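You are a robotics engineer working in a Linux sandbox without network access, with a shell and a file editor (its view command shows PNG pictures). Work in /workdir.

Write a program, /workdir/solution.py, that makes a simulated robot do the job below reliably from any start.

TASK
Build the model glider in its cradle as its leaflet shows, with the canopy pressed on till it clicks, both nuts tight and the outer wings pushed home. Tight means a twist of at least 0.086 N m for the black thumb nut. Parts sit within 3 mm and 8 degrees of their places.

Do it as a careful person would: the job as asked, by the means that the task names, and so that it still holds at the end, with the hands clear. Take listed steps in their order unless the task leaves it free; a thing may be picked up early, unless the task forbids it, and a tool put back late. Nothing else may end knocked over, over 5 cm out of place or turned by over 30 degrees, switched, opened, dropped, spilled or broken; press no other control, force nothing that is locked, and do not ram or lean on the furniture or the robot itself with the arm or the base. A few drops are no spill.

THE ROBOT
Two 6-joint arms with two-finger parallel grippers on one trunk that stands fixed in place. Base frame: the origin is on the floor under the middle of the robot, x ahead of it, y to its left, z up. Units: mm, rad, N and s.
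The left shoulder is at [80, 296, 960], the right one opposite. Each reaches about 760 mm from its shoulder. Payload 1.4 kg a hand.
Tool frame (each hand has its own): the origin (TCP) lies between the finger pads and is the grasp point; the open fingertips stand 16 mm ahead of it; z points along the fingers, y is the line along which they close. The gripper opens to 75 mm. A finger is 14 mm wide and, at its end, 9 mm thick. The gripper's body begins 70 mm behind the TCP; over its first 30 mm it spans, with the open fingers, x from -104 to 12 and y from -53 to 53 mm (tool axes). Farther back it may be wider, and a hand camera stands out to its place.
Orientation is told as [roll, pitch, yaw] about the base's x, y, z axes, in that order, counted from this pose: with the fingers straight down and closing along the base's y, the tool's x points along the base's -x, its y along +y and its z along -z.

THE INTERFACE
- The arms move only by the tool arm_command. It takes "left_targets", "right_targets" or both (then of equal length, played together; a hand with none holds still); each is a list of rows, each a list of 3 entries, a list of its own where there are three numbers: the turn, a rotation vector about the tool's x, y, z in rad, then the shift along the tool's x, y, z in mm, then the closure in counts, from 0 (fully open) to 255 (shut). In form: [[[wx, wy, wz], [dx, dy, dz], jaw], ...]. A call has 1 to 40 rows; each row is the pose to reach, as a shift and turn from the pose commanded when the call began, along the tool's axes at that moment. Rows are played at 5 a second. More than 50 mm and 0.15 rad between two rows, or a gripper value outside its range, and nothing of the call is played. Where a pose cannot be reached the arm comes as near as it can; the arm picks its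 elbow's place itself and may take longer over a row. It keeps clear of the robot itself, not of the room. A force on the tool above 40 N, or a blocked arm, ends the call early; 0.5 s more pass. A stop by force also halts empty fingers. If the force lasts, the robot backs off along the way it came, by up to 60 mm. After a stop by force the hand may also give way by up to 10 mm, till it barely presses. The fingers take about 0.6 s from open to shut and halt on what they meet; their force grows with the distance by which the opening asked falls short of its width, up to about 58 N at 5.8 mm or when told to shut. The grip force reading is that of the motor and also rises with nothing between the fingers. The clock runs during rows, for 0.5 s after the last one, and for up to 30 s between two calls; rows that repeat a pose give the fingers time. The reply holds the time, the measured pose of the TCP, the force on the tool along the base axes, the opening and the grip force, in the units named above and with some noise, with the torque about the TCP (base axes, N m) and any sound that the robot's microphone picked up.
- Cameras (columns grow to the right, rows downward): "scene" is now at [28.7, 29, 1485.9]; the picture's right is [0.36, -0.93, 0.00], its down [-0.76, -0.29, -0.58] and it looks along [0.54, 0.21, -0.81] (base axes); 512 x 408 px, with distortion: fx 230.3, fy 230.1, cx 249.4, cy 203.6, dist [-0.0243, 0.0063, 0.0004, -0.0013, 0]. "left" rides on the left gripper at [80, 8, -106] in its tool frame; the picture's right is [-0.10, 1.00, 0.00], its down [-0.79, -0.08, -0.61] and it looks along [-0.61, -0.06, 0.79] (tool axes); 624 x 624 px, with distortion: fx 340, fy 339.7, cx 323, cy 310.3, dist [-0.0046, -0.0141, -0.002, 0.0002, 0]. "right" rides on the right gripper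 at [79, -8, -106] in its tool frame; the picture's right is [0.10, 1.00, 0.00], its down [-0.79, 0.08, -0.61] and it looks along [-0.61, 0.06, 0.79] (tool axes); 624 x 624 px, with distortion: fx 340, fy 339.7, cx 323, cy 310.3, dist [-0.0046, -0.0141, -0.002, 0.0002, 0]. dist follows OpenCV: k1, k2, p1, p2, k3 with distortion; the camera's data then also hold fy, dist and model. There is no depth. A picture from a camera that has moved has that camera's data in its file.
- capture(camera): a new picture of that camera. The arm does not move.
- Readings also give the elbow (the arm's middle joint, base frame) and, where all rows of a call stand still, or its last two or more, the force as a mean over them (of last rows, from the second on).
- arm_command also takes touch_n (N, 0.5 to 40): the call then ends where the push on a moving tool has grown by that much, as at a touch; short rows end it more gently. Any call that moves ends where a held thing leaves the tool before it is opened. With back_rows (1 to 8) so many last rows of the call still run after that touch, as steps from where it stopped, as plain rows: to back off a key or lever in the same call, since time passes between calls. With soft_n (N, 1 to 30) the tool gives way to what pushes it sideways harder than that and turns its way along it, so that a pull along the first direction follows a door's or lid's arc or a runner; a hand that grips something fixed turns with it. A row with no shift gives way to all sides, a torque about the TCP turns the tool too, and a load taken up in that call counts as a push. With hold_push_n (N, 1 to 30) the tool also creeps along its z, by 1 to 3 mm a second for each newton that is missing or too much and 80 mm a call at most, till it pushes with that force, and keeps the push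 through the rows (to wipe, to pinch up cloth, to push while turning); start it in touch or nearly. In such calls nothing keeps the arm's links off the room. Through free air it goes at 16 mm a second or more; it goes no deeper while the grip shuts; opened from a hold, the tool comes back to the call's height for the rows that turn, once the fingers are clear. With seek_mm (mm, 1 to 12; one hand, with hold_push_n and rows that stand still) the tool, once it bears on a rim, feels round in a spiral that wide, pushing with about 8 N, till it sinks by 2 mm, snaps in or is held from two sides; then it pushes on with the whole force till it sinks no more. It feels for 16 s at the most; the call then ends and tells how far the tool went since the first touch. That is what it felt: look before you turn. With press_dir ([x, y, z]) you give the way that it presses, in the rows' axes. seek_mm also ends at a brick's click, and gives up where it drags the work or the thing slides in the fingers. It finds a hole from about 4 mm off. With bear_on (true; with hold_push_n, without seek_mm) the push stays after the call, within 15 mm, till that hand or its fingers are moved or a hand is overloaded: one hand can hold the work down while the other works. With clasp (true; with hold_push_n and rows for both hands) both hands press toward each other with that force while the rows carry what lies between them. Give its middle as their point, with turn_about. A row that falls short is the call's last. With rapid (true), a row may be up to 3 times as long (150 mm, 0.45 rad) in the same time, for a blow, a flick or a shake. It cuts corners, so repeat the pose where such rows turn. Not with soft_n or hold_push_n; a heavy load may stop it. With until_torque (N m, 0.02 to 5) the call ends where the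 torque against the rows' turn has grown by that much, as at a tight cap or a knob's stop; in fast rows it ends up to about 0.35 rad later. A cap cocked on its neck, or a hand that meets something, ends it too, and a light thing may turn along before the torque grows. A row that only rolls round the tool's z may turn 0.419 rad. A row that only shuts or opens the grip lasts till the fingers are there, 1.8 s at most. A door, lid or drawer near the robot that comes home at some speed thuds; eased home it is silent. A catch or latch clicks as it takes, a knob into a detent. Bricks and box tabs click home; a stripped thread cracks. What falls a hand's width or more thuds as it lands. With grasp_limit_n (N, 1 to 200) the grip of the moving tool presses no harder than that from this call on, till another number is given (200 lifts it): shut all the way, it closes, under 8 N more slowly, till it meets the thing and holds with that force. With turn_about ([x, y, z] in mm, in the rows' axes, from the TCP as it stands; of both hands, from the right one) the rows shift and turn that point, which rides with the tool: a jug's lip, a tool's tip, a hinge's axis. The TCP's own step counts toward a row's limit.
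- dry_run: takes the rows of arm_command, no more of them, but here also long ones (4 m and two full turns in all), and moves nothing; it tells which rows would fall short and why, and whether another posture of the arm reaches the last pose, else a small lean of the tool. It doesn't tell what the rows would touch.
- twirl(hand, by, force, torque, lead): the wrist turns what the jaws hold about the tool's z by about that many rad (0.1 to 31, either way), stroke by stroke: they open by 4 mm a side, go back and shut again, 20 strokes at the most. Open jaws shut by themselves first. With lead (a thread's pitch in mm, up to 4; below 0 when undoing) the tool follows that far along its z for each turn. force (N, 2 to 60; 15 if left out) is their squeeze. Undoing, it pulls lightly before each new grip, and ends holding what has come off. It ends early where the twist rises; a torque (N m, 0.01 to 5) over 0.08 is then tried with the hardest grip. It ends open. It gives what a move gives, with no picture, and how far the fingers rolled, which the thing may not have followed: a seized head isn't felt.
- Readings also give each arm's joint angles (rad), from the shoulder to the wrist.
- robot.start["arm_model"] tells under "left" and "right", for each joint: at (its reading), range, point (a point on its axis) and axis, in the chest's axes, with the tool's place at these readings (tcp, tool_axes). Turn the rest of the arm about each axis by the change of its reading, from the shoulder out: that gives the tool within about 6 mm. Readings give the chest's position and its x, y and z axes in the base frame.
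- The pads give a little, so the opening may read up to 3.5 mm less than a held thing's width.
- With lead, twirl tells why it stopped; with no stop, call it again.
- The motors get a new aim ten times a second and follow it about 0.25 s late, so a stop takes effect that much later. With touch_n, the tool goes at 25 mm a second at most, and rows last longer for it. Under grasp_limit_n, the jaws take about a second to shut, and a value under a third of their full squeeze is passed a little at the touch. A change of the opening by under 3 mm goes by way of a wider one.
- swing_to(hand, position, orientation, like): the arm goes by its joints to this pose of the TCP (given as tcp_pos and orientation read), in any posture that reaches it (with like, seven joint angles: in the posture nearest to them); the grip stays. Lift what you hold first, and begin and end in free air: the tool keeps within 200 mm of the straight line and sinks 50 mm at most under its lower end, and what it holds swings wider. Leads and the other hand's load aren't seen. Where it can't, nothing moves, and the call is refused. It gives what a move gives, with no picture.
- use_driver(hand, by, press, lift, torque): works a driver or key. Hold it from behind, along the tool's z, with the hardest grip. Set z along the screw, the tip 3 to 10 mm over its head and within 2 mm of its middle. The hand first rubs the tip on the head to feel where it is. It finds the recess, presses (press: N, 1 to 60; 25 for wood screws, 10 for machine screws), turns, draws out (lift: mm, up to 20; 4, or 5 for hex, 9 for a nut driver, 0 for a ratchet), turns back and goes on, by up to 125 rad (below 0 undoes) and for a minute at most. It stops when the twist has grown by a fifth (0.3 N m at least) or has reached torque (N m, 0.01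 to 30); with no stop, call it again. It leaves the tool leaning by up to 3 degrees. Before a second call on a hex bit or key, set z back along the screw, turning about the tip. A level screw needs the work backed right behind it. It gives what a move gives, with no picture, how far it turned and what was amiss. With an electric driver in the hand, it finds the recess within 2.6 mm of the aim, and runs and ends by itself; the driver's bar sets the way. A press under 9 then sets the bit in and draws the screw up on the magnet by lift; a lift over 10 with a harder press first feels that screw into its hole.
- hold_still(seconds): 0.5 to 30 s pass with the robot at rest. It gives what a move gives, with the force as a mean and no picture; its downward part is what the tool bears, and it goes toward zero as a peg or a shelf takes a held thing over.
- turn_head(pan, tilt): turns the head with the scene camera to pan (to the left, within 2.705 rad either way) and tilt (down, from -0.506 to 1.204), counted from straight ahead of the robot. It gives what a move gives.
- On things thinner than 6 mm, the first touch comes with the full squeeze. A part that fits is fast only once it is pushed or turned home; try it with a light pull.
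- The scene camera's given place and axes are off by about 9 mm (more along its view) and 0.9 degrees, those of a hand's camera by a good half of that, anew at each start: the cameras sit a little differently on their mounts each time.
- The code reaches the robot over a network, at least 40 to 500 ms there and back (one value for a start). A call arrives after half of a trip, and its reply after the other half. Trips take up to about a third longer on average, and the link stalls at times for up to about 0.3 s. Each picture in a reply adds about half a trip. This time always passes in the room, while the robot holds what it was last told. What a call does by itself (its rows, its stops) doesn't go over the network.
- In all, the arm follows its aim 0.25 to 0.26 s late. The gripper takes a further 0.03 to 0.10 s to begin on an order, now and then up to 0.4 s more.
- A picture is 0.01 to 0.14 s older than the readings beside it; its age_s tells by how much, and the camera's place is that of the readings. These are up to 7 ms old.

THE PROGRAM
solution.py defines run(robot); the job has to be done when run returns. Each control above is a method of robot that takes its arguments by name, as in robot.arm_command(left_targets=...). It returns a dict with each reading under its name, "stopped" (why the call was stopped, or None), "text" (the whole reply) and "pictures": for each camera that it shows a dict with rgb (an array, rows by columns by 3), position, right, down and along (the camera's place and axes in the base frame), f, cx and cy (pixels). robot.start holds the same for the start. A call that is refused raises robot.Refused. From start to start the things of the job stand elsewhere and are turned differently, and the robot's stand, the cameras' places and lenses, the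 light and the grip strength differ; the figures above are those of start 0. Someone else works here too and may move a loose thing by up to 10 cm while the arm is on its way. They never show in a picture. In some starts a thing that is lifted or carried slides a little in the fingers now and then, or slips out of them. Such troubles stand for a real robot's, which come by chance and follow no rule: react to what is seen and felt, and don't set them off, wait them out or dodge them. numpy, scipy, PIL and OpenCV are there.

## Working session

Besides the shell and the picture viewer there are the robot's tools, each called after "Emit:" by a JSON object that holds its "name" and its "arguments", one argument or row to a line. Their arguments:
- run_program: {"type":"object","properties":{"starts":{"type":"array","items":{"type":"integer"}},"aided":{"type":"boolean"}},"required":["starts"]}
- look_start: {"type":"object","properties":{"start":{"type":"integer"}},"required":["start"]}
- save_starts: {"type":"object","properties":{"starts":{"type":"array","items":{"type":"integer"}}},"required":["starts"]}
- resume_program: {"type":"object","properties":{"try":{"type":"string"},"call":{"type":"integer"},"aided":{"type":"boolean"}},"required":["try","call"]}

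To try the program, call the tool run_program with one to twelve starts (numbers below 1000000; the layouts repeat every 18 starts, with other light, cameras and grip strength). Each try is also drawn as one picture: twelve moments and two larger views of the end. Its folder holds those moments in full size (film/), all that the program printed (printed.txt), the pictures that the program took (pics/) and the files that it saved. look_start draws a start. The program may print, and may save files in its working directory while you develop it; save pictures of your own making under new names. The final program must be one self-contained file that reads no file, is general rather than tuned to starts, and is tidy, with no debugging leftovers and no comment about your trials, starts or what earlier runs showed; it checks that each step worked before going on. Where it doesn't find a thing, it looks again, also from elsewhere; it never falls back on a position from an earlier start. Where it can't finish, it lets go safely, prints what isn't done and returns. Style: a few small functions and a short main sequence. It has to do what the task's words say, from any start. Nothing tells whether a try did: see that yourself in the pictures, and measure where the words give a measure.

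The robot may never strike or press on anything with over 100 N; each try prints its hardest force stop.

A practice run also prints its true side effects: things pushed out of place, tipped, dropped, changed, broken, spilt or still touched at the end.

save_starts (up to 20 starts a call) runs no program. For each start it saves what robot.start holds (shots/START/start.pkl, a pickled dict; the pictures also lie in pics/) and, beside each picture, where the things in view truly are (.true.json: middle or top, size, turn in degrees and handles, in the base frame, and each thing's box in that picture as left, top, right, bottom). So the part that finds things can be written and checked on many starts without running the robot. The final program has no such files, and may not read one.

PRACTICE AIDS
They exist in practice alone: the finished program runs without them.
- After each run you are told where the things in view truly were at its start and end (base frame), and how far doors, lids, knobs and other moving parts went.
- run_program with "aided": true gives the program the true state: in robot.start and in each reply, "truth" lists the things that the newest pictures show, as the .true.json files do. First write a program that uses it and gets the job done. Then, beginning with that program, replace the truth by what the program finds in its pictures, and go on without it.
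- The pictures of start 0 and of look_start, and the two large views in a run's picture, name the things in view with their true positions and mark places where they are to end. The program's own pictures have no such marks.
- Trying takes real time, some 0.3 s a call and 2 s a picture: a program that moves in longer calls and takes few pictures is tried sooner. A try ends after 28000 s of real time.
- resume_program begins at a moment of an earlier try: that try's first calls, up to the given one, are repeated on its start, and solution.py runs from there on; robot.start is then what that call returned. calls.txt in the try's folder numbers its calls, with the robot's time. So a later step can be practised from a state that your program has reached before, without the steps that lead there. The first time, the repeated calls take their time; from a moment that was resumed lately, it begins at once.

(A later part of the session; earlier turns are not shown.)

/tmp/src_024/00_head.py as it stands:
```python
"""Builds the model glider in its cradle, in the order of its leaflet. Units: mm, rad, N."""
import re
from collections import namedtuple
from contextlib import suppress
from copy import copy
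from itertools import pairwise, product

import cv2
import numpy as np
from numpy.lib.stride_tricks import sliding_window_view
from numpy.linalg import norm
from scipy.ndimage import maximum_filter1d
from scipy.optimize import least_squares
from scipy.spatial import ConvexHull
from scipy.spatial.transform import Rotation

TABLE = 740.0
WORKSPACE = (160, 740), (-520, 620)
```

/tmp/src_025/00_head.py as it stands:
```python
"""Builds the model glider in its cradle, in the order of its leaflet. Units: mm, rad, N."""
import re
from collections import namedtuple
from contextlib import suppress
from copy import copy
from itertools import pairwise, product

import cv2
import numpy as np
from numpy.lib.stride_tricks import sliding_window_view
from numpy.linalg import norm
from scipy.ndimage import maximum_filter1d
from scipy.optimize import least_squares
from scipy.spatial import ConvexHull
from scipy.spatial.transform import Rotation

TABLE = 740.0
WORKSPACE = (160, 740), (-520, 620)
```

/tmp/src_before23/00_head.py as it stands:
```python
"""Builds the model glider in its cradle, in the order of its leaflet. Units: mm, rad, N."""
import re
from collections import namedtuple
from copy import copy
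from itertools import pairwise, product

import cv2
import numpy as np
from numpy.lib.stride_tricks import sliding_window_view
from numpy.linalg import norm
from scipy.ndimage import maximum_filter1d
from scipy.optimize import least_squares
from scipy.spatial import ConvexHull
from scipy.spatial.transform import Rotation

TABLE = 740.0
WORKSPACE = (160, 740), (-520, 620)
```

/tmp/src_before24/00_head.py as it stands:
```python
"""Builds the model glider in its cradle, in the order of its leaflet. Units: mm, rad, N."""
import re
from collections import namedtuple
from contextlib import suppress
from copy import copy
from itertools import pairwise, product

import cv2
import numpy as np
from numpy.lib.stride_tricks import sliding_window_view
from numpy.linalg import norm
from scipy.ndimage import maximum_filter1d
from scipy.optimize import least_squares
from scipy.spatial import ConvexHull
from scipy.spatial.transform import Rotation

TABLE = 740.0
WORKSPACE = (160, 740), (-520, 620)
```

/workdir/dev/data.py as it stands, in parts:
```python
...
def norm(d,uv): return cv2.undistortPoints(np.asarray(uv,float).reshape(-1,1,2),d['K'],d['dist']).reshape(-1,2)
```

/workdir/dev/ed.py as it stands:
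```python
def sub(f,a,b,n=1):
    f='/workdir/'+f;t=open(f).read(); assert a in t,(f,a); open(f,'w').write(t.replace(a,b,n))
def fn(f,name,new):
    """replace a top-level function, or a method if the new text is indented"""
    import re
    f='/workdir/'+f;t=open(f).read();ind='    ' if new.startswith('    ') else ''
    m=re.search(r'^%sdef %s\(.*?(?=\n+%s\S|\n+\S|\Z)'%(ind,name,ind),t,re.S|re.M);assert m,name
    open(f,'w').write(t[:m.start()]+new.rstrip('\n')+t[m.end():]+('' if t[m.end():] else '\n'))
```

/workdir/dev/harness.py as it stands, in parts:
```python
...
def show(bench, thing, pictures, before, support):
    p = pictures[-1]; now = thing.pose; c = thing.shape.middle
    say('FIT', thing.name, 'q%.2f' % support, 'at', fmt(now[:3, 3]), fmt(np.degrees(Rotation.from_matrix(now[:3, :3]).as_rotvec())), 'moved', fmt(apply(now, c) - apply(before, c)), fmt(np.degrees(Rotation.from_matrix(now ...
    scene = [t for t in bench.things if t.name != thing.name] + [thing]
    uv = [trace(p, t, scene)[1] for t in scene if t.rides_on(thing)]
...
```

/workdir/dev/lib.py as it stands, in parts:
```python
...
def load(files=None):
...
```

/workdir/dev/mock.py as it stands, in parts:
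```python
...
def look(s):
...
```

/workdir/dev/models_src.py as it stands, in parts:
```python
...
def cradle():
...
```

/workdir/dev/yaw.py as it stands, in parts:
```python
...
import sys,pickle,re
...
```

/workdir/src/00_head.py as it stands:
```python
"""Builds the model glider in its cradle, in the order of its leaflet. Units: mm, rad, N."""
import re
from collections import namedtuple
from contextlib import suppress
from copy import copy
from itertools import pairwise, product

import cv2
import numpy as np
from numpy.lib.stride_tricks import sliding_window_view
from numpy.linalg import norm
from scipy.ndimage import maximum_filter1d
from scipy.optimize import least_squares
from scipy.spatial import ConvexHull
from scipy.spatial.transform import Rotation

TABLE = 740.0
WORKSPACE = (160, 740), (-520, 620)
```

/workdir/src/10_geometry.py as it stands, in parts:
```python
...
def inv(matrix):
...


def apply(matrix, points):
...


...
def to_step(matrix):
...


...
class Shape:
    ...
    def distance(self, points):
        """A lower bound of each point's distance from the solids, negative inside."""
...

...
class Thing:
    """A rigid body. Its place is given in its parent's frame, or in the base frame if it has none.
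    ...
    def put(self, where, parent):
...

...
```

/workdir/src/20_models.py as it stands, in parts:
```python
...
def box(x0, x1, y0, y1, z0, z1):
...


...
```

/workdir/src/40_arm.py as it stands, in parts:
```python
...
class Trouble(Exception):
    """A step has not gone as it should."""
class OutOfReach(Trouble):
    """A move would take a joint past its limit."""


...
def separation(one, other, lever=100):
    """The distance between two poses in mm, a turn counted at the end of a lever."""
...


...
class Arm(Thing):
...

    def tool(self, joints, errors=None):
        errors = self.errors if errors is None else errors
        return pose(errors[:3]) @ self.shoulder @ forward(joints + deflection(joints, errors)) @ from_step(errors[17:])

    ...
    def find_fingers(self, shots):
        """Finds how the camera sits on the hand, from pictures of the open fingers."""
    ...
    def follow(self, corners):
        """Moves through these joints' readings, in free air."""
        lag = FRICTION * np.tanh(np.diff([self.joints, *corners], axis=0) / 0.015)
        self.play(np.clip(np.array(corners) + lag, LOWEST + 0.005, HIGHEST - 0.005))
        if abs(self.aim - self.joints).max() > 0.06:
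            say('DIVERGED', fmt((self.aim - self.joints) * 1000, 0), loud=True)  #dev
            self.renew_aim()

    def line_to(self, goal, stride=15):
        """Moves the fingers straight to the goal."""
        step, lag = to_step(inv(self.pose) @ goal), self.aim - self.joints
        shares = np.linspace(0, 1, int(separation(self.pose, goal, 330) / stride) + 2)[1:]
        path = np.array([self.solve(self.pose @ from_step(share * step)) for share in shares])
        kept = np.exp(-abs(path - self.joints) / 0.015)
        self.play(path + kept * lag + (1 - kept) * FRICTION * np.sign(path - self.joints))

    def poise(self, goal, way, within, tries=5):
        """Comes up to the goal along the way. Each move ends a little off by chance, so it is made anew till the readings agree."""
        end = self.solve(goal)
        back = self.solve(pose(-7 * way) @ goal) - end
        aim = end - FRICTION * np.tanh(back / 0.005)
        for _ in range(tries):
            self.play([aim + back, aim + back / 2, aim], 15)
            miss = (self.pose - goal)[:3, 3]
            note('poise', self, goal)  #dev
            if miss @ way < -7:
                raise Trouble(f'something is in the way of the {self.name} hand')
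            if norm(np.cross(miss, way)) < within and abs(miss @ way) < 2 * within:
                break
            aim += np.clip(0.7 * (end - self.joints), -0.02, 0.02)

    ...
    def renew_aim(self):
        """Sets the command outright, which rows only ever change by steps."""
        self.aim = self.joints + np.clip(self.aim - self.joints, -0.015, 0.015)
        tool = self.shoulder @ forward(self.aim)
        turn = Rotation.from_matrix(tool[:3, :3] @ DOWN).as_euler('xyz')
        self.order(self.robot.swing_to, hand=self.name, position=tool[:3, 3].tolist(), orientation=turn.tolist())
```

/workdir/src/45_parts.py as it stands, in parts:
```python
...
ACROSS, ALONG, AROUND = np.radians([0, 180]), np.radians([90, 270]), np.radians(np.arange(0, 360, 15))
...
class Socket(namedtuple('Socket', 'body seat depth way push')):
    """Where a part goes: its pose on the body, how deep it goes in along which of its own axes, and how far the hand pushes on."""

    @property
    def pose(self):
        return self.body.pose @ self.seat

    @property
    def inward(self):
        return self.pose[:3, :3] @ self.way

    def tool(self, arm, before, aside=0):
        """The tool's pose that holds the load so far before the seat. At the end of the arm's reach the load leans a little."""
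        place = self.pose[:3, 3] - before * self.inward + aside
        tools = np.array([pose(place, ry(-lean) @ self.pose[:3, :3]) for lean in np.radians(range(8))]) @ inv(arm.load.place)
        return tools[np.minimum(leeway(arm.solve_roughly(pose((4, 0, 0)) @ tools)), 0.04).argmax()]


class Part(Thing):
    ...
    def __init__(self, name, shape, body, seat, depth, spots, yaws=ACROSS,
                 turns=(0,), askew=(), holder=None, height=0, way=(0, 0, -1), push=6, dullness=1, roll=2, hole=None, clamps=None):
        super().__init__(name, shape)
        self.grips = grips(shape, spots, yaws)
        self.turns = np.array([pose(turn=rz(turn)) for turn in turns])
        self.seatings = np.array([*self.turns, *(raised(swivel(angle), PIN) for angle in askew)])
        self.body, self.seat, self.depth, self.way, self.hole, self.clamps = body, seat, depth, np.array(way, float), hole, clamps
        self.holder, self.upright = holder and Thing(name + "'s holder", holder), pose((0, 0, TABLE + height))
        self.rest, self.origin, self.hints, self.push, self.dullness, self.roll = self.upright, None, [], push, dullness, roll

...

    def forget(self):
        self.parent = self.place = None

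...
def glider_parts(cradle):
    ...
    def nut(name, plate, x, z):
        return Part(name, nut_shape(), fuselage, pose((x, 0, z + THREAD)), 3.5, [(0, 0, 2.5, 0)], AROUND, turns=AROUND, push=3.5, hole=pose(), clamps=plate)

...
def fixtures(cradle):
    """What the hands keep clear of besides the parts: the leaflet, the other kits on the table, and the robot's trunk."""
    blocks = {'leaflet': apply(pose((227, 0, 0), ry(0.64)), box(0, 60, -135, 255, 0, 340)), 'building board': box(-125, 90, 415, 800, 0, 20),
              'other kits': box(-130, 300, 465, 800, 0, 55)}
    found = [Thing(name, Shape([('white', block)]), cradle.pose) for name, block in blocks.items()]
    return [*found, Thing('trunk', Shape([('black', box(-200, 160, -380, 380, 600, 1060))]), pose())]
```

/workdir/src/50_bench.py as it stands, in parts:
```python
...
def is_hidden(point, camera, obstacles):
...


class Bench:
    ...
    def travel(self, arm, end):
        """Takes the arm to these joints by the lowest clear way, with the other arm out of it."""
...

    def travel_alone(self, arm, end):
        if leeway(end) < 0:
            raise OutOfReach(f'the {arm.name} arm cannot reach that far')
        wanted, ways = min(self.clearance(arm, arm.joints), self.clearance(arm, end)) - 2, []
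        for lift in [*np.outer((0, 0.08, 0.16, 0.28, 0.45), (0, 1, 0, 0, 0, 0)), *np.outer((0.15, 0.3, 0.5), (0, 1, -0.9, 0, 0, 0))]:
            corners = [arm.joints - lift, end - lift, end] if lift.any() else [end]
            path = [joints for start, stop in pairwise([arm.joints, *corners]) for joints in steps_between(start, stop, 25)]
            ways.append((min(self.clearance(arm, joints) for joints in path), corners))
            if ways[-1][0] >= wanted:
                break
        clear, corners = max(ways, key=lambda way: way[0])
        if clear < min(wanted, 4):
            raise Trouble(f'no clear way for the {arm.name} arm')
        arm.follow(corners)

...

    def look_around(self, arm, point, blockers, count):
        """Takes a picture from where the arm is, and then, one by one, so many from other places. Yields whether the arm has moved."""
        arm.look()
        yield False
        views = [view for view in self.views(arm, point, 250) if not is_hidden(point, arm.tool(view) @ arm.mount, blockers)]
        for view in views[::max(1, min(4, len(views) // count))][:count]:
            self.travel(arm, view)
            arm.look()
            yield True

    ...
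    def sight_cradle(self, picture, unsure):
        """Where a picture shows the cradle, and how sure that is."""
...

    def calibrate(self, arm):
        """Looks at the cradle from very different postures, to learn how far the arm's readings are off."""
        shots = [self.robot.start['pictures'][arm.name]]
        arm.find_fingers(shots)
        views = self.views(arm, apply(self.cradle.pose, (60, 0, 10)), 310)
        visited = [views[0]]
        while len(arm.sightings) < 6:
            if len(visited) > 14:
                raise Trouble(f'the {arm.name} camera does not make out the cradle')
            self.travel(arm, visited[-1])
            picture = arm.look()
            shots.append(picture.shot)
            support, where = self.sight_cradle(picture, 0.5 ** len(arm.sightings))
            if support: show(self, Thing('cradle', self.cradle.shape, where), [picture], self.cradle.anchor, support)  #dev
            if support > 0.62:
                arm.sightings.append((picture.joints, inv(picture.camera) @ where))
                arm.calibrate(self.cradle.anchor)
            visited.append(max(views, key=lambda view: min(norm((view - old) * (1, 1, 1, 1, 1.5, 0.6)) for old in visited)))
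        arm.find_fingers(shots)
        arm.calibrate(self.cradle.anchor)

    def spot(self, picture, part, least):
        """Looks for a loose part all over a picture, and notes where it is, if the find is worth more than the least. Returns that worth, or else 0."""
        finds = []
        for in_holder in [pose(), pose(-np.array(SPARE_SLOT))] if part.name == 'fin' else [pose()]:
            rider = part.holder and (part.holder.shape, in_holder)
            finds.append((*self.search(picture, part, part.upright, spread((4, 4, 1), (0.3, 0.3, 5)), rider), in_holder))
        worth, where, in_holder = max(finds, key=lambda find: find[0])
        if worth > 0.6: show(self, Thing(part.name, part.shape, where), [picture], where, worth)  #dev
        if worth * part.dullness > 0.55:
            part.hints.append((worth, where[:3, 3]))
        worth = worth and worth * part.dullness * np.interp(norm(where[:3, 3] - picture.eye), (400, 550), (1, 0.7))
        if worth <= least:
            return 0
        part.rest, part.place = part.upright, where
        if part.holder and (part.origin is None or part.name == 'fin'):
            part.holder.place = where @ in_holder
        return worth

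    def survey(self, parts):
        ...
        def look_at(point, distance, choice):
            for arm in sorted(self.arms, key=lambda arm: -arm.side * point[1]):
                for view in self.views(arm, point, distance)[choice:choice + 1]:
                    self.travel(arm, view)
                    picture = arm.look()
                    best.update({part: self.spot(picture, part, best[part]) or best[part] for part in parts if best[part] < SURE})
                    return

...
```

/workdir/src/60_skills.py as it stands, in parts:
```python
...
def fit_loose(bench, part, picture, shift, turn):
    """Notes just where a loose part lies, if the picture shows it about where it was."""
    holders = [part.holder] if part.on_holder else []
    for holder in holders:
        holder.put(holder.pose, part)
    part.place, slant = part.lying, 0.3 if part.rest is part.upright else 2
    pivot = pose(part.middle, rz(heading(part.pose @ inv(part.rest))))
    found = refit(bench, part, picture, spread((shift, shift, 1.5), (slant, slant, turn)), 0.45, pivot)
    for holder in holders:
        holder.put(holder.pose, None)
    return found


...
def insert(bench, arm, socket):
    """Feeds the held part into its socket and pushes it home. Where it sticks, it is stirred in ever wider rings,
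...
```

View /tmp/m1.png

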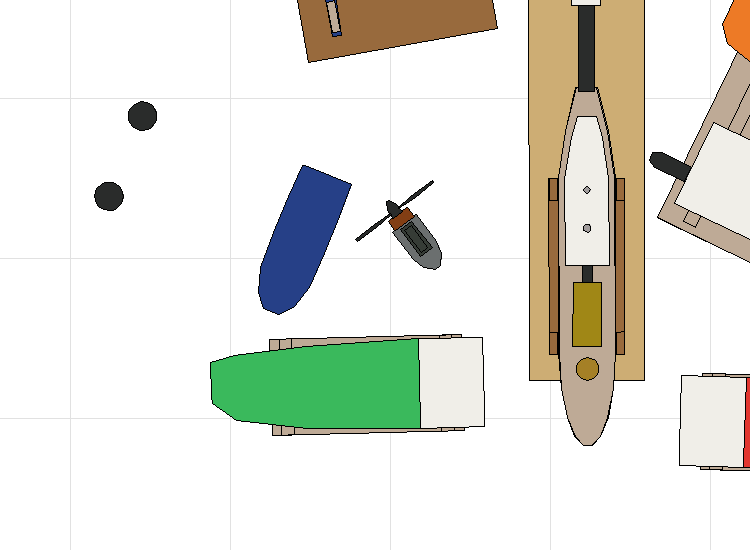

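```bash
cd /workdir; export OMP_NUM_THREADS=1; python3 dev/yaw.py "wing centre" 027_92 027_93 027_96 027_91 027_95 027_106 027_98 027_107 | cut -c1-420; grep -h "HEADING\|stroke\| turned [0-9.]* !!" runs/027_start{92,93,96,91,95,106}/notes.txt | cut -c1-90 | paste - - - | cut -c1-190
```

```text
027_92 0 <wing nu> <stroke> 1 0 1 0 <T6.0> 1 <T6.1> <T6.1> <turned> <tail nu> 0 1 0 <stroke> 1 0 1 0 1 0 <T6.0> 1 <T6.0> 0 <T6.0> 1 <turned> <fin rig> 0 1 <pod lef> 0 1 0 1 0 <green w> 1 0 <red win> <red win> 1 0 1 0 1 0
027_93 1 <wing nu> 0 <stroke> -1 -2 -1 -2 -1 -2 -1 -2 <T6.0> -1 -2 -1 -2 <T6.0> <T6.0> <turned> <tail nu> -1 -2 <stroke> -1 -2 -1 -2 <T6.0> <T6.0> <T6.0> -1 <turned> <fin lef> -2 -1 -2 <pod lef> -1 -2 <pod lef> <green w> <red win>
027_96 1 <wing nu> 0 -1 0 <stroke> -1 0 -1 0 -1 0 -1 0 -1 0 <T6.0> <T6.0> <T6.0> <turned> <tail nu> <tail nu> <tail nu> <stroke> <stroke> <T4.6> <T4.6> <T4.6> <turned> <fin lef> <pod lef> <green w> <red win>
027_91 0 1 <wing nu> <stroke> 0 <T6.0> <T6.1> <T6.2> <T6.3> <T6.5> <T6.5> <T6.5> <turned> <tail nu> <stroke> <T5.9> <T6.0> <T6.0> <turned> <fin lef> <pod lef> <green w> <red win>
027_95 0 1 0 1 0 <wing nu> 1 <stroke> 0 -1 0 -1 0 -1 0 1 0 1 0 <T6.0> <T6.1> <T6.1> <turned> <tail nu> <stroke> <T6.0> <T6.1> <T6.1> <turned> <fin lef> <pod lef> <green w> <red win>
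027_106 0 <wing nu> -1 <stroke> 0 -1 0 <T5.8> -2 <T6.1> -3 <T6.1> -2 -3 <T6.1> -2 <turned> <tail nu> -3 -2 <stroke> -3 -2 -3 -2 -3 -2 -3 -2 -3 -2 -3 -2 -3 <T6.0> -2 <T6.0> <T6.0> <turned> <fin rig> <fin rig> -3 -2 -3 -2 <pod lef> -3 -2 -3 <green w> -2 -3 -2 -3 -2 <green w> <red win> -3 -2 -3 <red win> -2 -3 -2
027_98 0 <wing nu> <stroke> -1 -2 <T6.0> <T6.0> <T6.0> <turned> <tail nu> <stroke> <stroke> <stroke> <stroke> <stroke> <stroke> <stroke> <stroke> <stroke> <stroke>
027_107 0 <wing nu> <stroke> 1 <T6.0> <T6.1> 0 <T6.1> 1 <turned> <tail nu> <tail nu> <stroke> 0 1 0 1 0 1 0 1 0 1 0 1 0 1 0 1 <stroke> 0 1 0 1 0 1 0 1 0 1 0 1
395 stroke right 24 [0.6 -1.8 19.3 -2.5 1.8 0.2] slack 4.5 !!	485 turned 6.14 !!	491 HEADING wing centre 0.3 !!
553 stroke right 15 [-3.2 -6.3 18.6 -1.3 2.1 0.5] slack 5.0 !!	707 turned 6.08 !!	713 HEADING tailplane 0.4 !!
403 stroke left 24 [-2.9 -2.4 19.6 -1.0 2.6 0.2] slack 4.7 !!	485 turned 6.07 !!	492 HEADING wing centre -1.2 !!
536 stroke left 7 [-7.4 2.3 18.1 0.4 2.3 -0.1] slack 4.7 !!	853 turned 6.08 !!	860 HEADING tailplane 1.3 !!
457 stroke left 24 [-0.7 -1.8 19.3 -1.7 2.5 0.1] slack 5.0 !!	555 turned 6.08 !!	561 HEADING wing centre 0.2 !!
602 stroke left 23 [-4.9 -5.1 18.6 -1.0 2.3 0.4] slack 5.1 !!	635 stroke left 23 [-4.9 -5.1 18.6 -1.0 2.3 0.4] slack 3.9 !!	720 turned 4.65 !!
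726 HEADING tailplane -0.1 !!	460 stroke left 24 [-0.9 -1.7 19.3 -1.6 2.5 0.1] slack 4.3 !!	564 turned 6.51 !!
571 HEADING wing centre -0.4 !!	613 stroke left 12 [-6.9 -1.4 18.6 -0.2 2.4 0.1] slack 4.8 !!	789 turned 6.05 !!
795 HEADING tailplane 0.4 !!	422 stroke left 24 [-0.9 -1.7 19.3 -1.6 2.5 0.1] slack 3.8 !!	520 turned 6.13 !!
527 HEADING wing centre 0.2 !!	572 stroke left 21 [-5.8 -4.0 18.6 -0.7 2.4 0.3] slack 5.0 !!	671 turned 6.12 !!
678 HEADING tailplane 0.8 !!	365 stroke right 24 [0.6 -1.8 19.3 -2.5 1.8 0.2] slack 5.5 !!	475 turned 6.11 !!
483 HEADING wing centre -2.6 !!	522 stroke right 22 [-0.4 -6.3 19.0 -1.8 1.9 0.6] slack 5.2 !!	625 turned 6.08 !!
631 HEADING tailplane 0.6 !!		
```

```bash
cd /workdir; export OMP_NUM_THREADS=1; cat > dev/yaw2.py <<'E'
import sys,pickle,re
r,a,b=sys.argv[1],int(sys.argv[2]),int(sys.argv[3])
d='/workdir/runs/'+r.replace('_','_start');D=pickle.load(open(d+'/log.pkl','rb'));N={}
for l in open(d+'/notes.txt'):
    if l[:1].isdigit(): N[int(l.split()[0])]=l.split(None,1)[1].strip()
for e in D['log'][a-1:b]:
    T=e['rep'].get('truth') or []
    c=[t for t in T if 'wing centre' in t['name'] and 'holder' not in t['name']];n=[t for t in T if 'nut' in t['name'] and t['centre'][2]>820]
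    s=N.get(e['n'],'')
    print(e['n'],c and (c[0]['yaw']+90,c[0]['centre']),n and n[0]['centre'][2],re.sub(r'rot .*?\]|dj .*?\]','',s)[:120])
E
python3 dev/yaw2.py 027_93 405 422; python3 dev/yaw2.py 027_106 455 475; grep -n stroke runs/027_start98/notes.txt | head -1
```

```text
405 (0.0, [491.0, 30.0, 821.0]) 836.0 poise l z848.5 err [0.0 -1.6 -0.3]  lag [-0.9 2.2 -4.4] F [0 -0 0] T [0.01 0.03 0.02]  w28.1
406 (0.0, [491.0, 30.0, 821.0]) 836.0 poise l z847.3 err [-0.4 0.8 -1.5]  lag [-0.5 0.9 -3.0] F [1 -1 -0] T [0.01 -0.01 0.00]  w28.1
407 (0.0, [491.0, 30.0, 821.0]) 836.0 
408 (0.0, [491.0, 30.0, 821.0]) 836.0 
409 (0.0, [491.0, 31.0, 821.0]) 836.0 shut l z849.3 err [0.5 -0.1 0.4]  lag [-1.5 -1.1 -1.2] F [0 0 1] T [0.02 -0.05 0.02]  w16.2
410 (0.0, [491.0, 31.0, 821.0]) 836.0 turned 0.37 0 l z848.6 err [-2.0 -2.2 -0.3]  lag [2.0 2.2 -1.6] F [-3 1 0] T [-0.06 0.01 0.03]  w16.2
411 (0.0, [491.0, 31.0, 821.0]) 836.0 
412 (0.0, [491.0, 31.0, 821.0]) 836.0 
413 (0.0, [491.0, 31.0, 821.0]) 836.0 
414 (0.0, [491.0, 31.0, 821.0]) 836.0 shut l z847.9 err [-0.1 -0.7 -0.8]  lag [-1.1 -0.4 -1.2] F [1 -0 1] T [-0.01 0.18 -0.04]  w16.5
415 (0.0, [491.0, 30.0, 822.0]) 836.0 turned 0.73 0 l z847.8 err [-1.6 -1.9 -1.0]  lag [1.6 1.9 -1.0] F [-2 0 0] T [-0.02 -0.09 0.02]  w16.5
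416 (0.0, [491.0, 30.0, 821.0]) 836.0 
417 (0.0, [491.0, 30.0, 821.0]) 836.0 
418 (-1.0, [490.0, 31.0, 821.0]) 836.0 shut l z848.4 err [0.3 0.8 -0.2]  lag [-0.8 -0.5 -3.2] F [0 -0 -0] T [-0.02 0.03 0.00]  w16.4
419 (-1.0, [491.0, 31.0, 821.0]) 836.0 turned 1.10 0 l z847.6 err [-1.7 -2.4 -1.0]  lag [1.7 2.4 -1.0] F [-5 2 -0] T [-0.04 -0.17 0.03]  w16.4
420 (-1.0, [491.0, 31.0, 821.0]) 835.0 
421 (-1.0, [491.0, 31.0, 821.0]) 835.0 
422 (-1.0, [490.0, 31.0, 821.0]) 835.0 shut l z847.1 err [0.6 0.5 -1.4]  lag [-1.1 -0.2 -2.1] F [0 0 0] T [0.06 -0.01 -0.02]  w16.2
455 (0.0, [389.0, -21.0, 821.0]) 832.0 
456 (0.0, [389.0, -21.0, 821.0]) 832.0 
457 (0.0, [389.0, -21.0, 821.0]) 832.0 
458 (0.0, [389.0, -21.0, 821.0]) 832.0 shut r z844.5 err [0.5 -0.5 -2.4]  lag [-2.7 0.5 1.5] F [2 1 1] T [-0.02 0.09 -0.02]  w16.3
459 (-2.0, [389.0, -20.0, 821.0]) 832.0 turned 5.82 1 r z843.9 err [-1.4 0.4 -3.0]  lag [0.0 0.0 0.0] F [-1 1 -0] T [0.00 -0.01 -0.03]  w16.3
460 (-2.0, [390.0, -20.0, 821.0]) 832.0 
461 (-2.0, [390.0, -20.0, 821.0]) 832.0 
462 (-2.0, [390.0, -20.0, 821.0]) 832.0 
463 (-2.0, [389.0, -20.0, 821.0]) 832.0 shut r z845.1 err [0.5 -0.7 -1.1]  lag [-2.9 2.0 -0.8] F [1 0 0] T [0.00 0.13 -0.01]  w16.1
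464 (-2.0, [390.0, -20.0, 821.0]) 831.0 turned 6.10 1 r z844.4 err [-1.9 -1.2 -1.7]  lag [0.0 0.0 0.0] F [-1 0 -0] T [-0.02 -0.01 -0.02]  w16.1
465 (-2.0, [390.0, -20.0, 821.0]) 831.0 
466 (-2.0, [390.0, -20.0, 821.0]) 831.0 
467 (-2.0, [390.0, -20.0, 821.0]) 831.0 
468 (-3.0, [389.0, -20.0, 821.0]) 832.0 shut r z844.7 err [0.8 -0.4 -1.5]  lag [-3.3 1.0 -1.5] F [-2 -2 0] T [0.02 0.07 -0.02]  w16.3
469 (-2.0, [389.0, -19.0, 821.0]) 832.0 turned 6.11 2 r z845.2 err [2.8 -2.3 -0.9]  lag [0.0 0.0 0.0] F [-1 -0 1] T [0.02 0.11 -0.06]  w16.3
470 (-2.0, [390.0, -19.0, 821.0]) 831.0 
471 (-2.0, [390.0, -19.0, 821.0]) 831.0 
472 (-2.0, [390.0, -19.0, 821.0]) 831.0 
473 (-3.0, [390.0, -20.0, 821.0]) 832.0 shut r z845.6 err [1.2 -0.5 -0.5]  lag [-1.1 -0.1 -1.3] F [0 -0 1] T [-0.03 0.01 -0.02]  w15.9
474 (-2.0, [390.0, -20.0, 821.0]) 832.0 turned 6.11 3 r z845.5 err [3.6 -3.5 -0.6]  lag [0.0 0.0 0.0] F [-0 0 0] T [-0.03 0.04 -0.03]  w15.9
475 (-2.0, [390.0, -20.0, 821.0]) 831.0 turned 6.11 !!
1208:760 stroke left 24 [-4.5 -3.1 19.4 -0.8 2.5 0.2] slack 5.2 !!
```

```bash
cd /workdir; export OMP_NUM_THREADS=1; cat > /tmp/a.py <<'E'
import re,glob,numpy as np
for d in sorted(glob.glob('runs/027*/notes.txt')):
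    seg=[];miss=0;tot=0;held=None
    for l in open(d):
        if ' stroke ' in l: seg.append([])
        m=re.match(r'\d+ (shut|turned [\d.]+ \d) [lr] z\S+ err \[(.*?)\].* w(\S+)',l)
        if m and seg: seg[-1].append((m[1][0]=='s',*map(float,m[2].split()),float(m[3])))
    o=[]
    for s in seg[:3]:
        s=np.array(s)
        if len(s)>8: o.append('shut z%.1f+-%.1f min%.1f turned z%.1f min%.1f w%.1f..%.1f'%(s[s[:,0]==1,3].mean(),s[s[:,0]==1,3].std(),s[s[:,0]==1,3].min(),s[s[:,0]==0,3].mean(),s[s[:,0]==0,3].min(),s[:,4].min(),s[:,4].max()))
    print(d[14:17],' | '.join(o))
E
python3 /tmp/a.py; grep -h " shut [0-9]" runs/027*/notes.txt | awk '{print $3, $NF}' | sort -n | awk '{k=int($1+0.5); s[k]=s[k]" "substr($2,2)} END{for(k in s) print k":"s[k]}' | sort -n | cut -c1-200
```

```text
101 
103 
105 
106 shut z-1.0+-0.8 min-2.4 turned z-1.6 min-3.0 w15.8..16.9 | shut z-0.5+-1.2 min-2.0 turned z0.1 min-2.6 w15.9..16.7
107 shut z-0.5+-0.6 min-1.6 turned z-0.6 min-1.4 w15.9..16.9 | shut z-0.9+-0.9 min-1.9 turned z1.2 min-1.7 w15.8..16.8 | shut z-1.3+-1.3 min-3.4 turned z0.0 min-2.0 w15.8..16.8
90/ 
91/ shut z-1.0+-1.0 min-2.6 turned z-0.9 min-2.8 w15.9..16.7 | shut z-1.2+-0.9 min-3.3 turned z-0.8 min-3.2 w16.0..16.9
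92/ shut z-1.0+-1.0 min-2.9 turned z-1.0 min-2.9 w15.9..17.1 | shut z-1.0+-1.6 min-4.1 turned z-0.4 min-4.4 w15.7..16.8
93/ shut z-0.9+-0.6 min-1.6 turned z-0.8 min-2.1 w15.9..16.8 | shut z-0.8+-1.1 min-3.9 turned z-0.6 min-4.0 w15.9..16.9
95/ shut z-1.1+-1.0 min-2.2 turned z-1.2 min-2.2 w16.0..16.7 | shut z-0.7+-0.9 min-1.8 turned z-1.1 min-2.6 w15.8..16.7
96/ shut z-0.7+-1.0 min-2.8 turned z-1.0 min-2.1 w15.8..16.8 | shut z-0.4+-1.0 min-2.5 turned z-1.2 min-3.3 w15.9..16.8
98/ shut z-1.1+-0.9 min-3.3 turned z-1.6 min-3.7 w15.9..16.6
6: 4.5 4.6 4.6 4.6 4.6 4.7 4.7 4.7 4.8 4.8 4.9 5.1
14: 11.0 11.4 11.4 11.5 11.6 11.8 12.3 12.4 12.5 12.5 12.5 12.6
18: 0.0 15.7 15.8 15.9 16.1 16.1 16.1 16.2 16.2 16.2 16.3 16.3 16.3 16.4 16.4 16.6 16.6 16.6 16.6 16.7 16.2 16.4 16.5 16.5 16.6 16.6 16.6 16.7 16.7 16.8 16.9 15.4 15.6 16.1 16.1 16.1 16.1 16.2 16.2 16
34: 32.6 32.2 32.5 32.5 32.6 32.7 32.7 32.7 32.8 32.8 32.8 32.8
36: 34.6 34.7 34.7 34.8 34.8 34.9 35.0 35.0 35.0 35.0
42: 40.4 40.4 40.4 40.4 40.6 40.7 40.8 40.8
56: 54.4 54.6 54.6 54.6 54.7 54.7 54.7 54.7 54.7 54.8 54.8 54.8 54.8 54.8 54.8 54.9 54.9 54.9 55.0 55.0 55.0 55.1 55.2
```

```bash
cd /workdir; export OMP_NUM_THREADS=1; cat > dev/heldq.py <<'E'
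"""heldq.py GLOB: narrow-fit support of held parts at the pecks"""
import re,glob,sys,numpy as np,collections
Q=collections.defaultdict(list);bad=[]
for d in sorted(glob.glob('runs/%s*/notes.txt'%sys.argv[1])):
    F=collections.defaultdict(list)
    for l in open(d):
        m=re.match(r'(\d+) FIT (.*?) q(\S+)',l)
        if m: F[m[1],m[2]].append(float(m[3]))
        m=re.match(r'(\d+) PECK (.*?) \[.* left (\S+)',l)
        if m:
            q=F[m[1],m[2]];Q[m[2]].append(q[0])
            if q[0]<.45 and max(q[1:] or [0])<.6: bad.append('%s:%s:%s %.2f L%s'%(d[14:-10],m[1],m[2][:5],q[0],m[3]))
for k,v in Q.items(): print(k,len(v),np.percentile(v,[2,10,50,90]).round(2))
print(' | '.join(bad))
E
python3 dev/heldq.py 027
```

```text
fin 82 [0.53 0.68 0.8  0.89]
fuselage 95 [0.53 0.57 0.65 0.72]
battery 84 [0.61 0.65 0.71 0.82]
weight 214 [0.54 0.6  0.71 0.83]
canopy 74 [0.44 0.46 0.51 0.56]
tailplane 53 [0.62 0.71 0.8  0.88]
wing centre 95 [0.73 0.76 0.79 0.83]
wing nut 62 [0.84 0.88 0.96 0.99]
tail nut 78 [0.52 0.58 0.68 0.93]
pod 101 [0.54 0.6  0.7  0.78]
green wing 95 [0.04 0.05 0.78 0.86]
red wing 121 [0.66 0.72 0.78 0.86]
106:753:green 0.04 L33.4 | 106:755:green 0.04 L28.9 | 106:757:green 0.04 L25.2 | 106:759:green 0.05 L20.2 | 106:761:green 0.05 L16.7 | 106:763:green 0.05 L14.4 | 106:765:green 0.05 L13.2 | 106:767:green 0.05 L12.5 | 106:776:green 0.04 L33.9 | 106:778:green 0.04 L30.2 | 106:780:green 0.06 L25.1 | 106:782:green 0.07 L20.8 | 106:784:green 0.05 L15.3 | 106:786:green 0.05 L11.7 | 106:788:green 0.06 L8.7 | 106:797:green 0.05 L33.9 | 106:799:green 0.04 L30.2 | 106:801:green 0.05 L26.1 | 106:803:green 0.06 L22.1 | 106:805:green 0.04 L17.6 | 106:807:green 0.05 L14.0 | 106:809:green 0.06 L10.9 | 106:811:green 0.07 L9.6 | 91:318:canop 0.44 L14.9 | 91:324:canop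 0.44 L5.5 | 91:328:canop 0.42 L0.0 | 93:269:canop 0.44 L0.6
```

```bash
cd /workdir; export OMP_NUM_THREADS=1; cat > dev/drops.py <<'E'
"""drops.py GLOB: moments when a held thing left the tool"""
import re,glob,sys,pickle
for d in sorted(glob.glob('runs/%s*/notes.txt'%sys.argv[1])):
    part='';out=[];n=0
    for l in open(d):
        m=re.match(r'(\d+) (PLAN|STOPOVER) (\w+ ?\w*?) (left|right)',l)
        if m: part=m[3];n+=1
        if 'left the tool' in l or 'thud' in l: out.append('%s %s %s'%(l.split()[0],part,'thud' if 'thud' in l else 'left'))
    if out: print(d[5:-10],n,' | '.join(out[:8]))
E
python3 dev/drops.py '0[12]'; ls runs | wc -l; ls -d runs/02[1-7]* | wc -l; grep -h "left the tool" runs/027*/notes.txt | cut -c1-300
```

```text
016_start14 0 563  left
017_start14 0 528  left
018_start5 10 575 wing centre left | 575 wing centre left | 576 wing centre left | 576 wing centre left | <run_path>.Trouble: wing centre left
021_start12 22 1430 red wing left | 1430 red wing left
022_start18 15 911 pod thud
022_start19 17 712 tailplane left | 712 tailplane left
023_start31 17 442 wing centre left | 442 wing centre left
027_start92 15 885 red wing left | 885 red wing left
80
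54
885   >> arm_command stopped in row 8 (right hand): the held thing left the tool; the commanded pose is now the measured one | stopped in row 8 (right hand): the held thing left the tool; the commanded pose is now the measured one
885 TROUBLE red wing the right arm was stopped: stopped in row 8 (right hand): the held thing left the tool; the commanded pose is now the measured one !!
```

```bash
cd /workdir; export OMP_NUM_THREADS=1; cat dev/tr.py; python3 dev/tr.py 027_92 875 890 "red" | cut -c1-200; sed -n '/^87[0-9] /,/^900 /p' runs/027_start92/notes.txt | grep -v "poise" | cut -c1-170 | head -30; python3 dev/tr.py 021_12 1420 1433 "red" | cut -c1-200;  python3 dev/tr.py 023_31 436 446 "wing centre" | cut -c1-200
```

```text
"""tr.py RUN_START FROM TO name [step]: true centre/yaw/tilt of all things with that name, call by call (only changes)"""
import sys,pickle
D=pickle.load(open('/workdir/runs/'+sys.argv[1].replace('_','_start')+'/log.pkl','rb'));a,b=map(int,sys.argv[2:4]);last=None;out=[]
for e in D['log']:
    if a<=e['n']<=b:
        c=[t for t in e['rep'].get('truth') or [] if sys.argv[4] in t['name'] and ('holder' in sys.argv[4] or 'holder' not in t['name'])]
        s=' '.join('(%d,%d,%d y%d t%d)'%(*t['centre'],t['yaw'],t['tilt']) for t in c)
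        if s and s!=last: out.append('%d%s'%(e['n'],s));last=s
print(' '.join(out))
875(366,-213,763 y-92 t0) 882(363,-215,769 y-92 t1) 883(367,-213,795 y-92 t0) 885(502,-219,763 y-48 t0)
870 FIT cradle q0.59 at [450.5 -60.3 740.5] [-0.1 -0.2 0.6] moved [1.8 0.5 0.8] [-0.1 -0.2 -0.2]
870 FIT fuselage q0.59 at [455.0 -60.3 770.4] [-0.1 -0.2 0.7] moved [0.0 -0.0 0.0] [-0.0 -0.0 -0.0]
870 FIT wing centre q0.79 at [484.6 -59.9 816.6] [-0.4 -0.2 1.2] moved [0.2 -0.1 0.4] [-0.3 0.0 0.1]
870 FIT green wing q0.90 at [484.0 -15.1 817.3] [5.4 0.2 1.4] moved [-0.1 -0.5 -0.3] [-1.1 0.3 0.3]
870 SEATED? green wing 0.90 [0.3 -0.6 1.3 -1.1 0.3 0.2] !!
870 STATE green wing t=1693 cpu=144
870 PLAN red wing right 1.8 [0 -13 14 12 -12 89]  !!
872 FIT red wing q0.98 at [362.1 -119.9 757.1] [-0.0 0.1 -1.2] moved [2.5 -1.1 -0.8] [-0.0 0.1 0.3]
876 FIT red wing q0.97 at [362.1 -119.4 757.6] [0.0 0.1 -1.2] moved [0.0 0.5 -0.5] [0.0 0.1 0.0]
881 shut 56.0 r z771.8 err [0.8 1.0 0.3] rot [0.2 0.1 0.2] lag [-0.9 -1.3 -1.3] F [1 -1 1] T [-0.04 0.06 0.01] dj [-2 0 7 -6 -1 -5] w54.6
882 lift r z777.6 err [-2.6 -2.5 -2.2] rot [-0.2 0.4 -0.2] lag [2.3 1.5 3.9] F [-0 -0 -2] T [0.01 -0.01 -0.05] dj [1 -8 -7 6 -1 -5] w54.6
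883 lift r z803.8 err [0.7 0.7 2.0] rot [-0.1 -0.1 -0.0] lag [0.8 0.6 1.8] F [1 0 -1] T [0.03 -0.02 0.02] dj [-0 -6 0 -1 1 -3] w54.6
884 FIT red wing q0.95 at [363.4 -118.5 790.0] [0.1 0.3 -1.5] moved [-0.1 1.4 0.3] [0.1 0.1 -0.3]
884 outlook (0, -35, 25) -0.72
885   >> arm_command stopped in row 8 (right hand): the held thing left the tool; the commanded pose is now the measured one | stopped in row 8 (right hand): the held thi
885 TROUBLE red wing the right arm was stopped: stopped in row 8 (right hand): the held thing left the tool; the commanded pose is now the measured one !!
886 open r z874.4  lag [0.1 -1.0 0.3] F [0 0 -1] T [0.02 0.03 0.05] dj [-3 -1 1 -0 2 -1] w11.0
887 lift r z883.2 err [0.6 0.5 0.8] rot [0.1 -0.2 -0.0] lag [-0.2 -1.4 1.6] F [-2 -0 -1] T [0.00 -0.01 0.03] dj [-3 -3 -2 6 1 -1] w11.0
888 lift r z907.2 err [1.0 -0.5 2.8] rot [0.1 -0.0 -0.1] lag [-0.4 -0.6 0.9] F [-0 -0 -1] T [-0.02 -0.01 0.02] dj [-1 -7 8 -5 -1 -0] w11.0
891 FIT red wing q1.30 at [439.5 -148.1 757.6] [-0.2 0.4 42.4] moved [0.0 0.0 0.0] [0.0 0.0 0.0]
891 SURVEY  !!
891 PLAN red wing right 2.5 [0 -39 13 4 4 -89]  !!
893 FIT red wing q0.94 at [439.8 -145.5 757.6] [0.1 -0.0 42.7] moved [0.6 2.9 -0.5] [0.1 0.0 0.3]
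896 FIT red wing q0.94 at [439.1 -144.8 757.3] [0.1 0.0 42.9] moved [-0.6 0.8 -0.9] [0.1 0.1 0.2]
1420(488,-204,763 y-85 t0) 1429(485,-204,768 y-85 t1) 1430(489,-202,763 y-90 t0)
436(483,-204,763 y-59 t0) 438(485,-205,763 y-60 t0) 439(482,-207,767 y-60 t1) 440(485,-206,793 y-60 t0) 442(484,-141,758 y-83 t15)
```

```bash
cd /workdir; cat > /tmp/e.py <<'E'
import sys; sys.path.insert(0,'dev')
from ed import *
A,P,B,N,S,M=['src/%s.py'%f for f in('40_arm','45_parts','50_bench','55_plan','60_skills','70_main')]
sub('src/00_head.py','from itertools import pairwise, product','from itertools import islice, pairwise, product')
# arm
sub(A,'''"""A move would take a joint past its limit."""''','''"""A move would take a joint past its limit, or has no clear way."""''')
sub(A,'''    def tool(self, joints, errors=None):''','''    @property
    def lag(self):
        """How far the joints trail their command, less what a nearly straight elbow makes of a small distance."""
        lag = self.aim - self.joints
        return lag - (lag[2] - np.clip(lag[2], -0.006, 0.006)) * np.array([0, -0.5, 1, -0.5, 0, 0])

    @property
    def holds(self):
        return self.width > 75 * (1 - self.jaw / 255) + 1.2

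    def tool(self, joints, errors=None):''')
sub(A,"if abs(self.aim - self.joints).max() > 0.06:","if abs(self.lag).max() > 0.06:")
sub(A,"step, lag = to_step(inv(self.pose) @ goal), self.aim - self.joints","step = to_step(inv(self.pose) @ goal)")
sub(A,"path + kept * lag +","path + kept * self.lag +")
sub(A,"aim += np.clip(0.7 * (end - self.joints), -0.02, 0.02)","aim += (end - self.joints) * min(0.7, 0.02 / abs(end - self.joints).max())")
sub(A,"np.clip(self.aim - self.joints, -0.015, 0.015)","np.clip(self.lag, -0.015, 0.015)")
# parts
sub(P,"box(-200, 160,","box(-200, 130,")
sub(P,"roll=2, hole=None, clamps=None):","roll=2, hole=None, clamps=None, squeeze=75):")
sub(P,"self.rest, self.origin, self.hints, self.push, self.dullness, self.roll = self.upright, None, [], push, dullness, roll",
      "self.push, self.dullness, self.roll, self.squeeze = push, dullness, roll, squeeze\n        self.rest, self.origin, self.grasped, self.hints = self.upright, None, None, []")
sub(P,"[(0, 0, 2.5, 0)], AROUND, turns=AROUND, push=3.5, hole=pose(), clamps=plate)","[(0, 0, 1.3, 0)], AROUND,\n                    turns=AROUND, push=3.5, hole=pose(), clamps=plate, squeeze=3)")
sub(P,'''    def forget(self):''','''    @property
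    def engaged(self):
        """Whether it sticks in its socket, at least part of the way."""
        return self.body.place is not None and norm((self.pose - self.goal)[:3, 3]) < self.depth

    @property
    def slid(self):
        """Whether it has moved much in the fingers."""
        return separation(self.grasped, self.place @ inv(self.grasped) @ self.grasped, 0) > 1e9

    def forget(self):''')
# bench
sub(B,"raise Trouble(f'no clear way for the {arm.name} arm')","raise OutOfReach(f'the {arm.name} arm has no clear way')")
fn(B,'look_around','''    def tour(self, arm, views):
        """Yields a picture from each of these views that the arm can get to."""
        for view in views:
            with suppress(OutOfReach):
                self.travel(arm, view)
                yield arm.look()

    def look_around(self, arm, point, blockers, count):
        """Takes a picture from where the arm is, and then, one by one, so many from other places. Yields whether the arm has moved."""
        arm.look()
        yield False
        views = [view for view in self.views(arm, point, 250) if not is_hidden(point, arm.tool(view) @ arm.mount, blockers)]
        for _ in islice(self.tour(arm, views[::max(1, min(4, len(views) // count))]), count):
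            yield True
''')
fn(B,'calibrate','''    def calibrate(self, arm):
        """Looks at the cradle from very different postures, to learn how far the arm's readings are off."""
        shots = [self.robot.start['pictures'][arm.name]]
        arm.find_fingers(shots)
        views = self.views(arm, apply(self.cradle.pose, (60, 0, 10)), 310)
        chosen = views[:1]
        for _ in range(16):
            chosen.append(max(views, key=lambda view: min(norm((view - old) * (1, 1, 1, 1, 1.5, 0.6)) for old in chosen)))
        for picture in self.tour(arm, chosen):
            shots.append(picture.shot)
            support, where = self.sight_cradle(picture, 0.5 ** len(arm.sightings))
            if support: show(self, Thing('cradle', self.cradle.shape, where), [picture], self.cradle.anchor, support)  #dev
            if support > 0.62:
                arm.sightings.append((picture.joints, inv(picture.camera) @ where))
                arm.calibrate(self.cradle.anchor)
            if len(arm.sightings) == 6:
                break
        if len(arm.sightings) < 4:
            raise Trouble(f'the {arm.name} camera does not make out the cradle')
        arm.find_fingers(shots)
        arm.calibrate(self.cradle.anchor)
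''')
sub(B,'''                for view in self.views(arm, point, distance)[choice:choice + 1]:
                    self.travel(arm, view)
                    picture = arm.look()
''','''                for picture in self.tour(arm, self.views(arm, point, distance)[choice:choice + 3]):
''')
sub(B,"part.holder.place = where @ in_holder","part.holder.place = part.lying @ in_holder")
sub(S,"        holder.put(holder.pose, None)\n    return found","        holder.put(part.lying @ holder.place, None)\n    return found")
E
python3 /tmp/e.py
```

```text
(no output)
```

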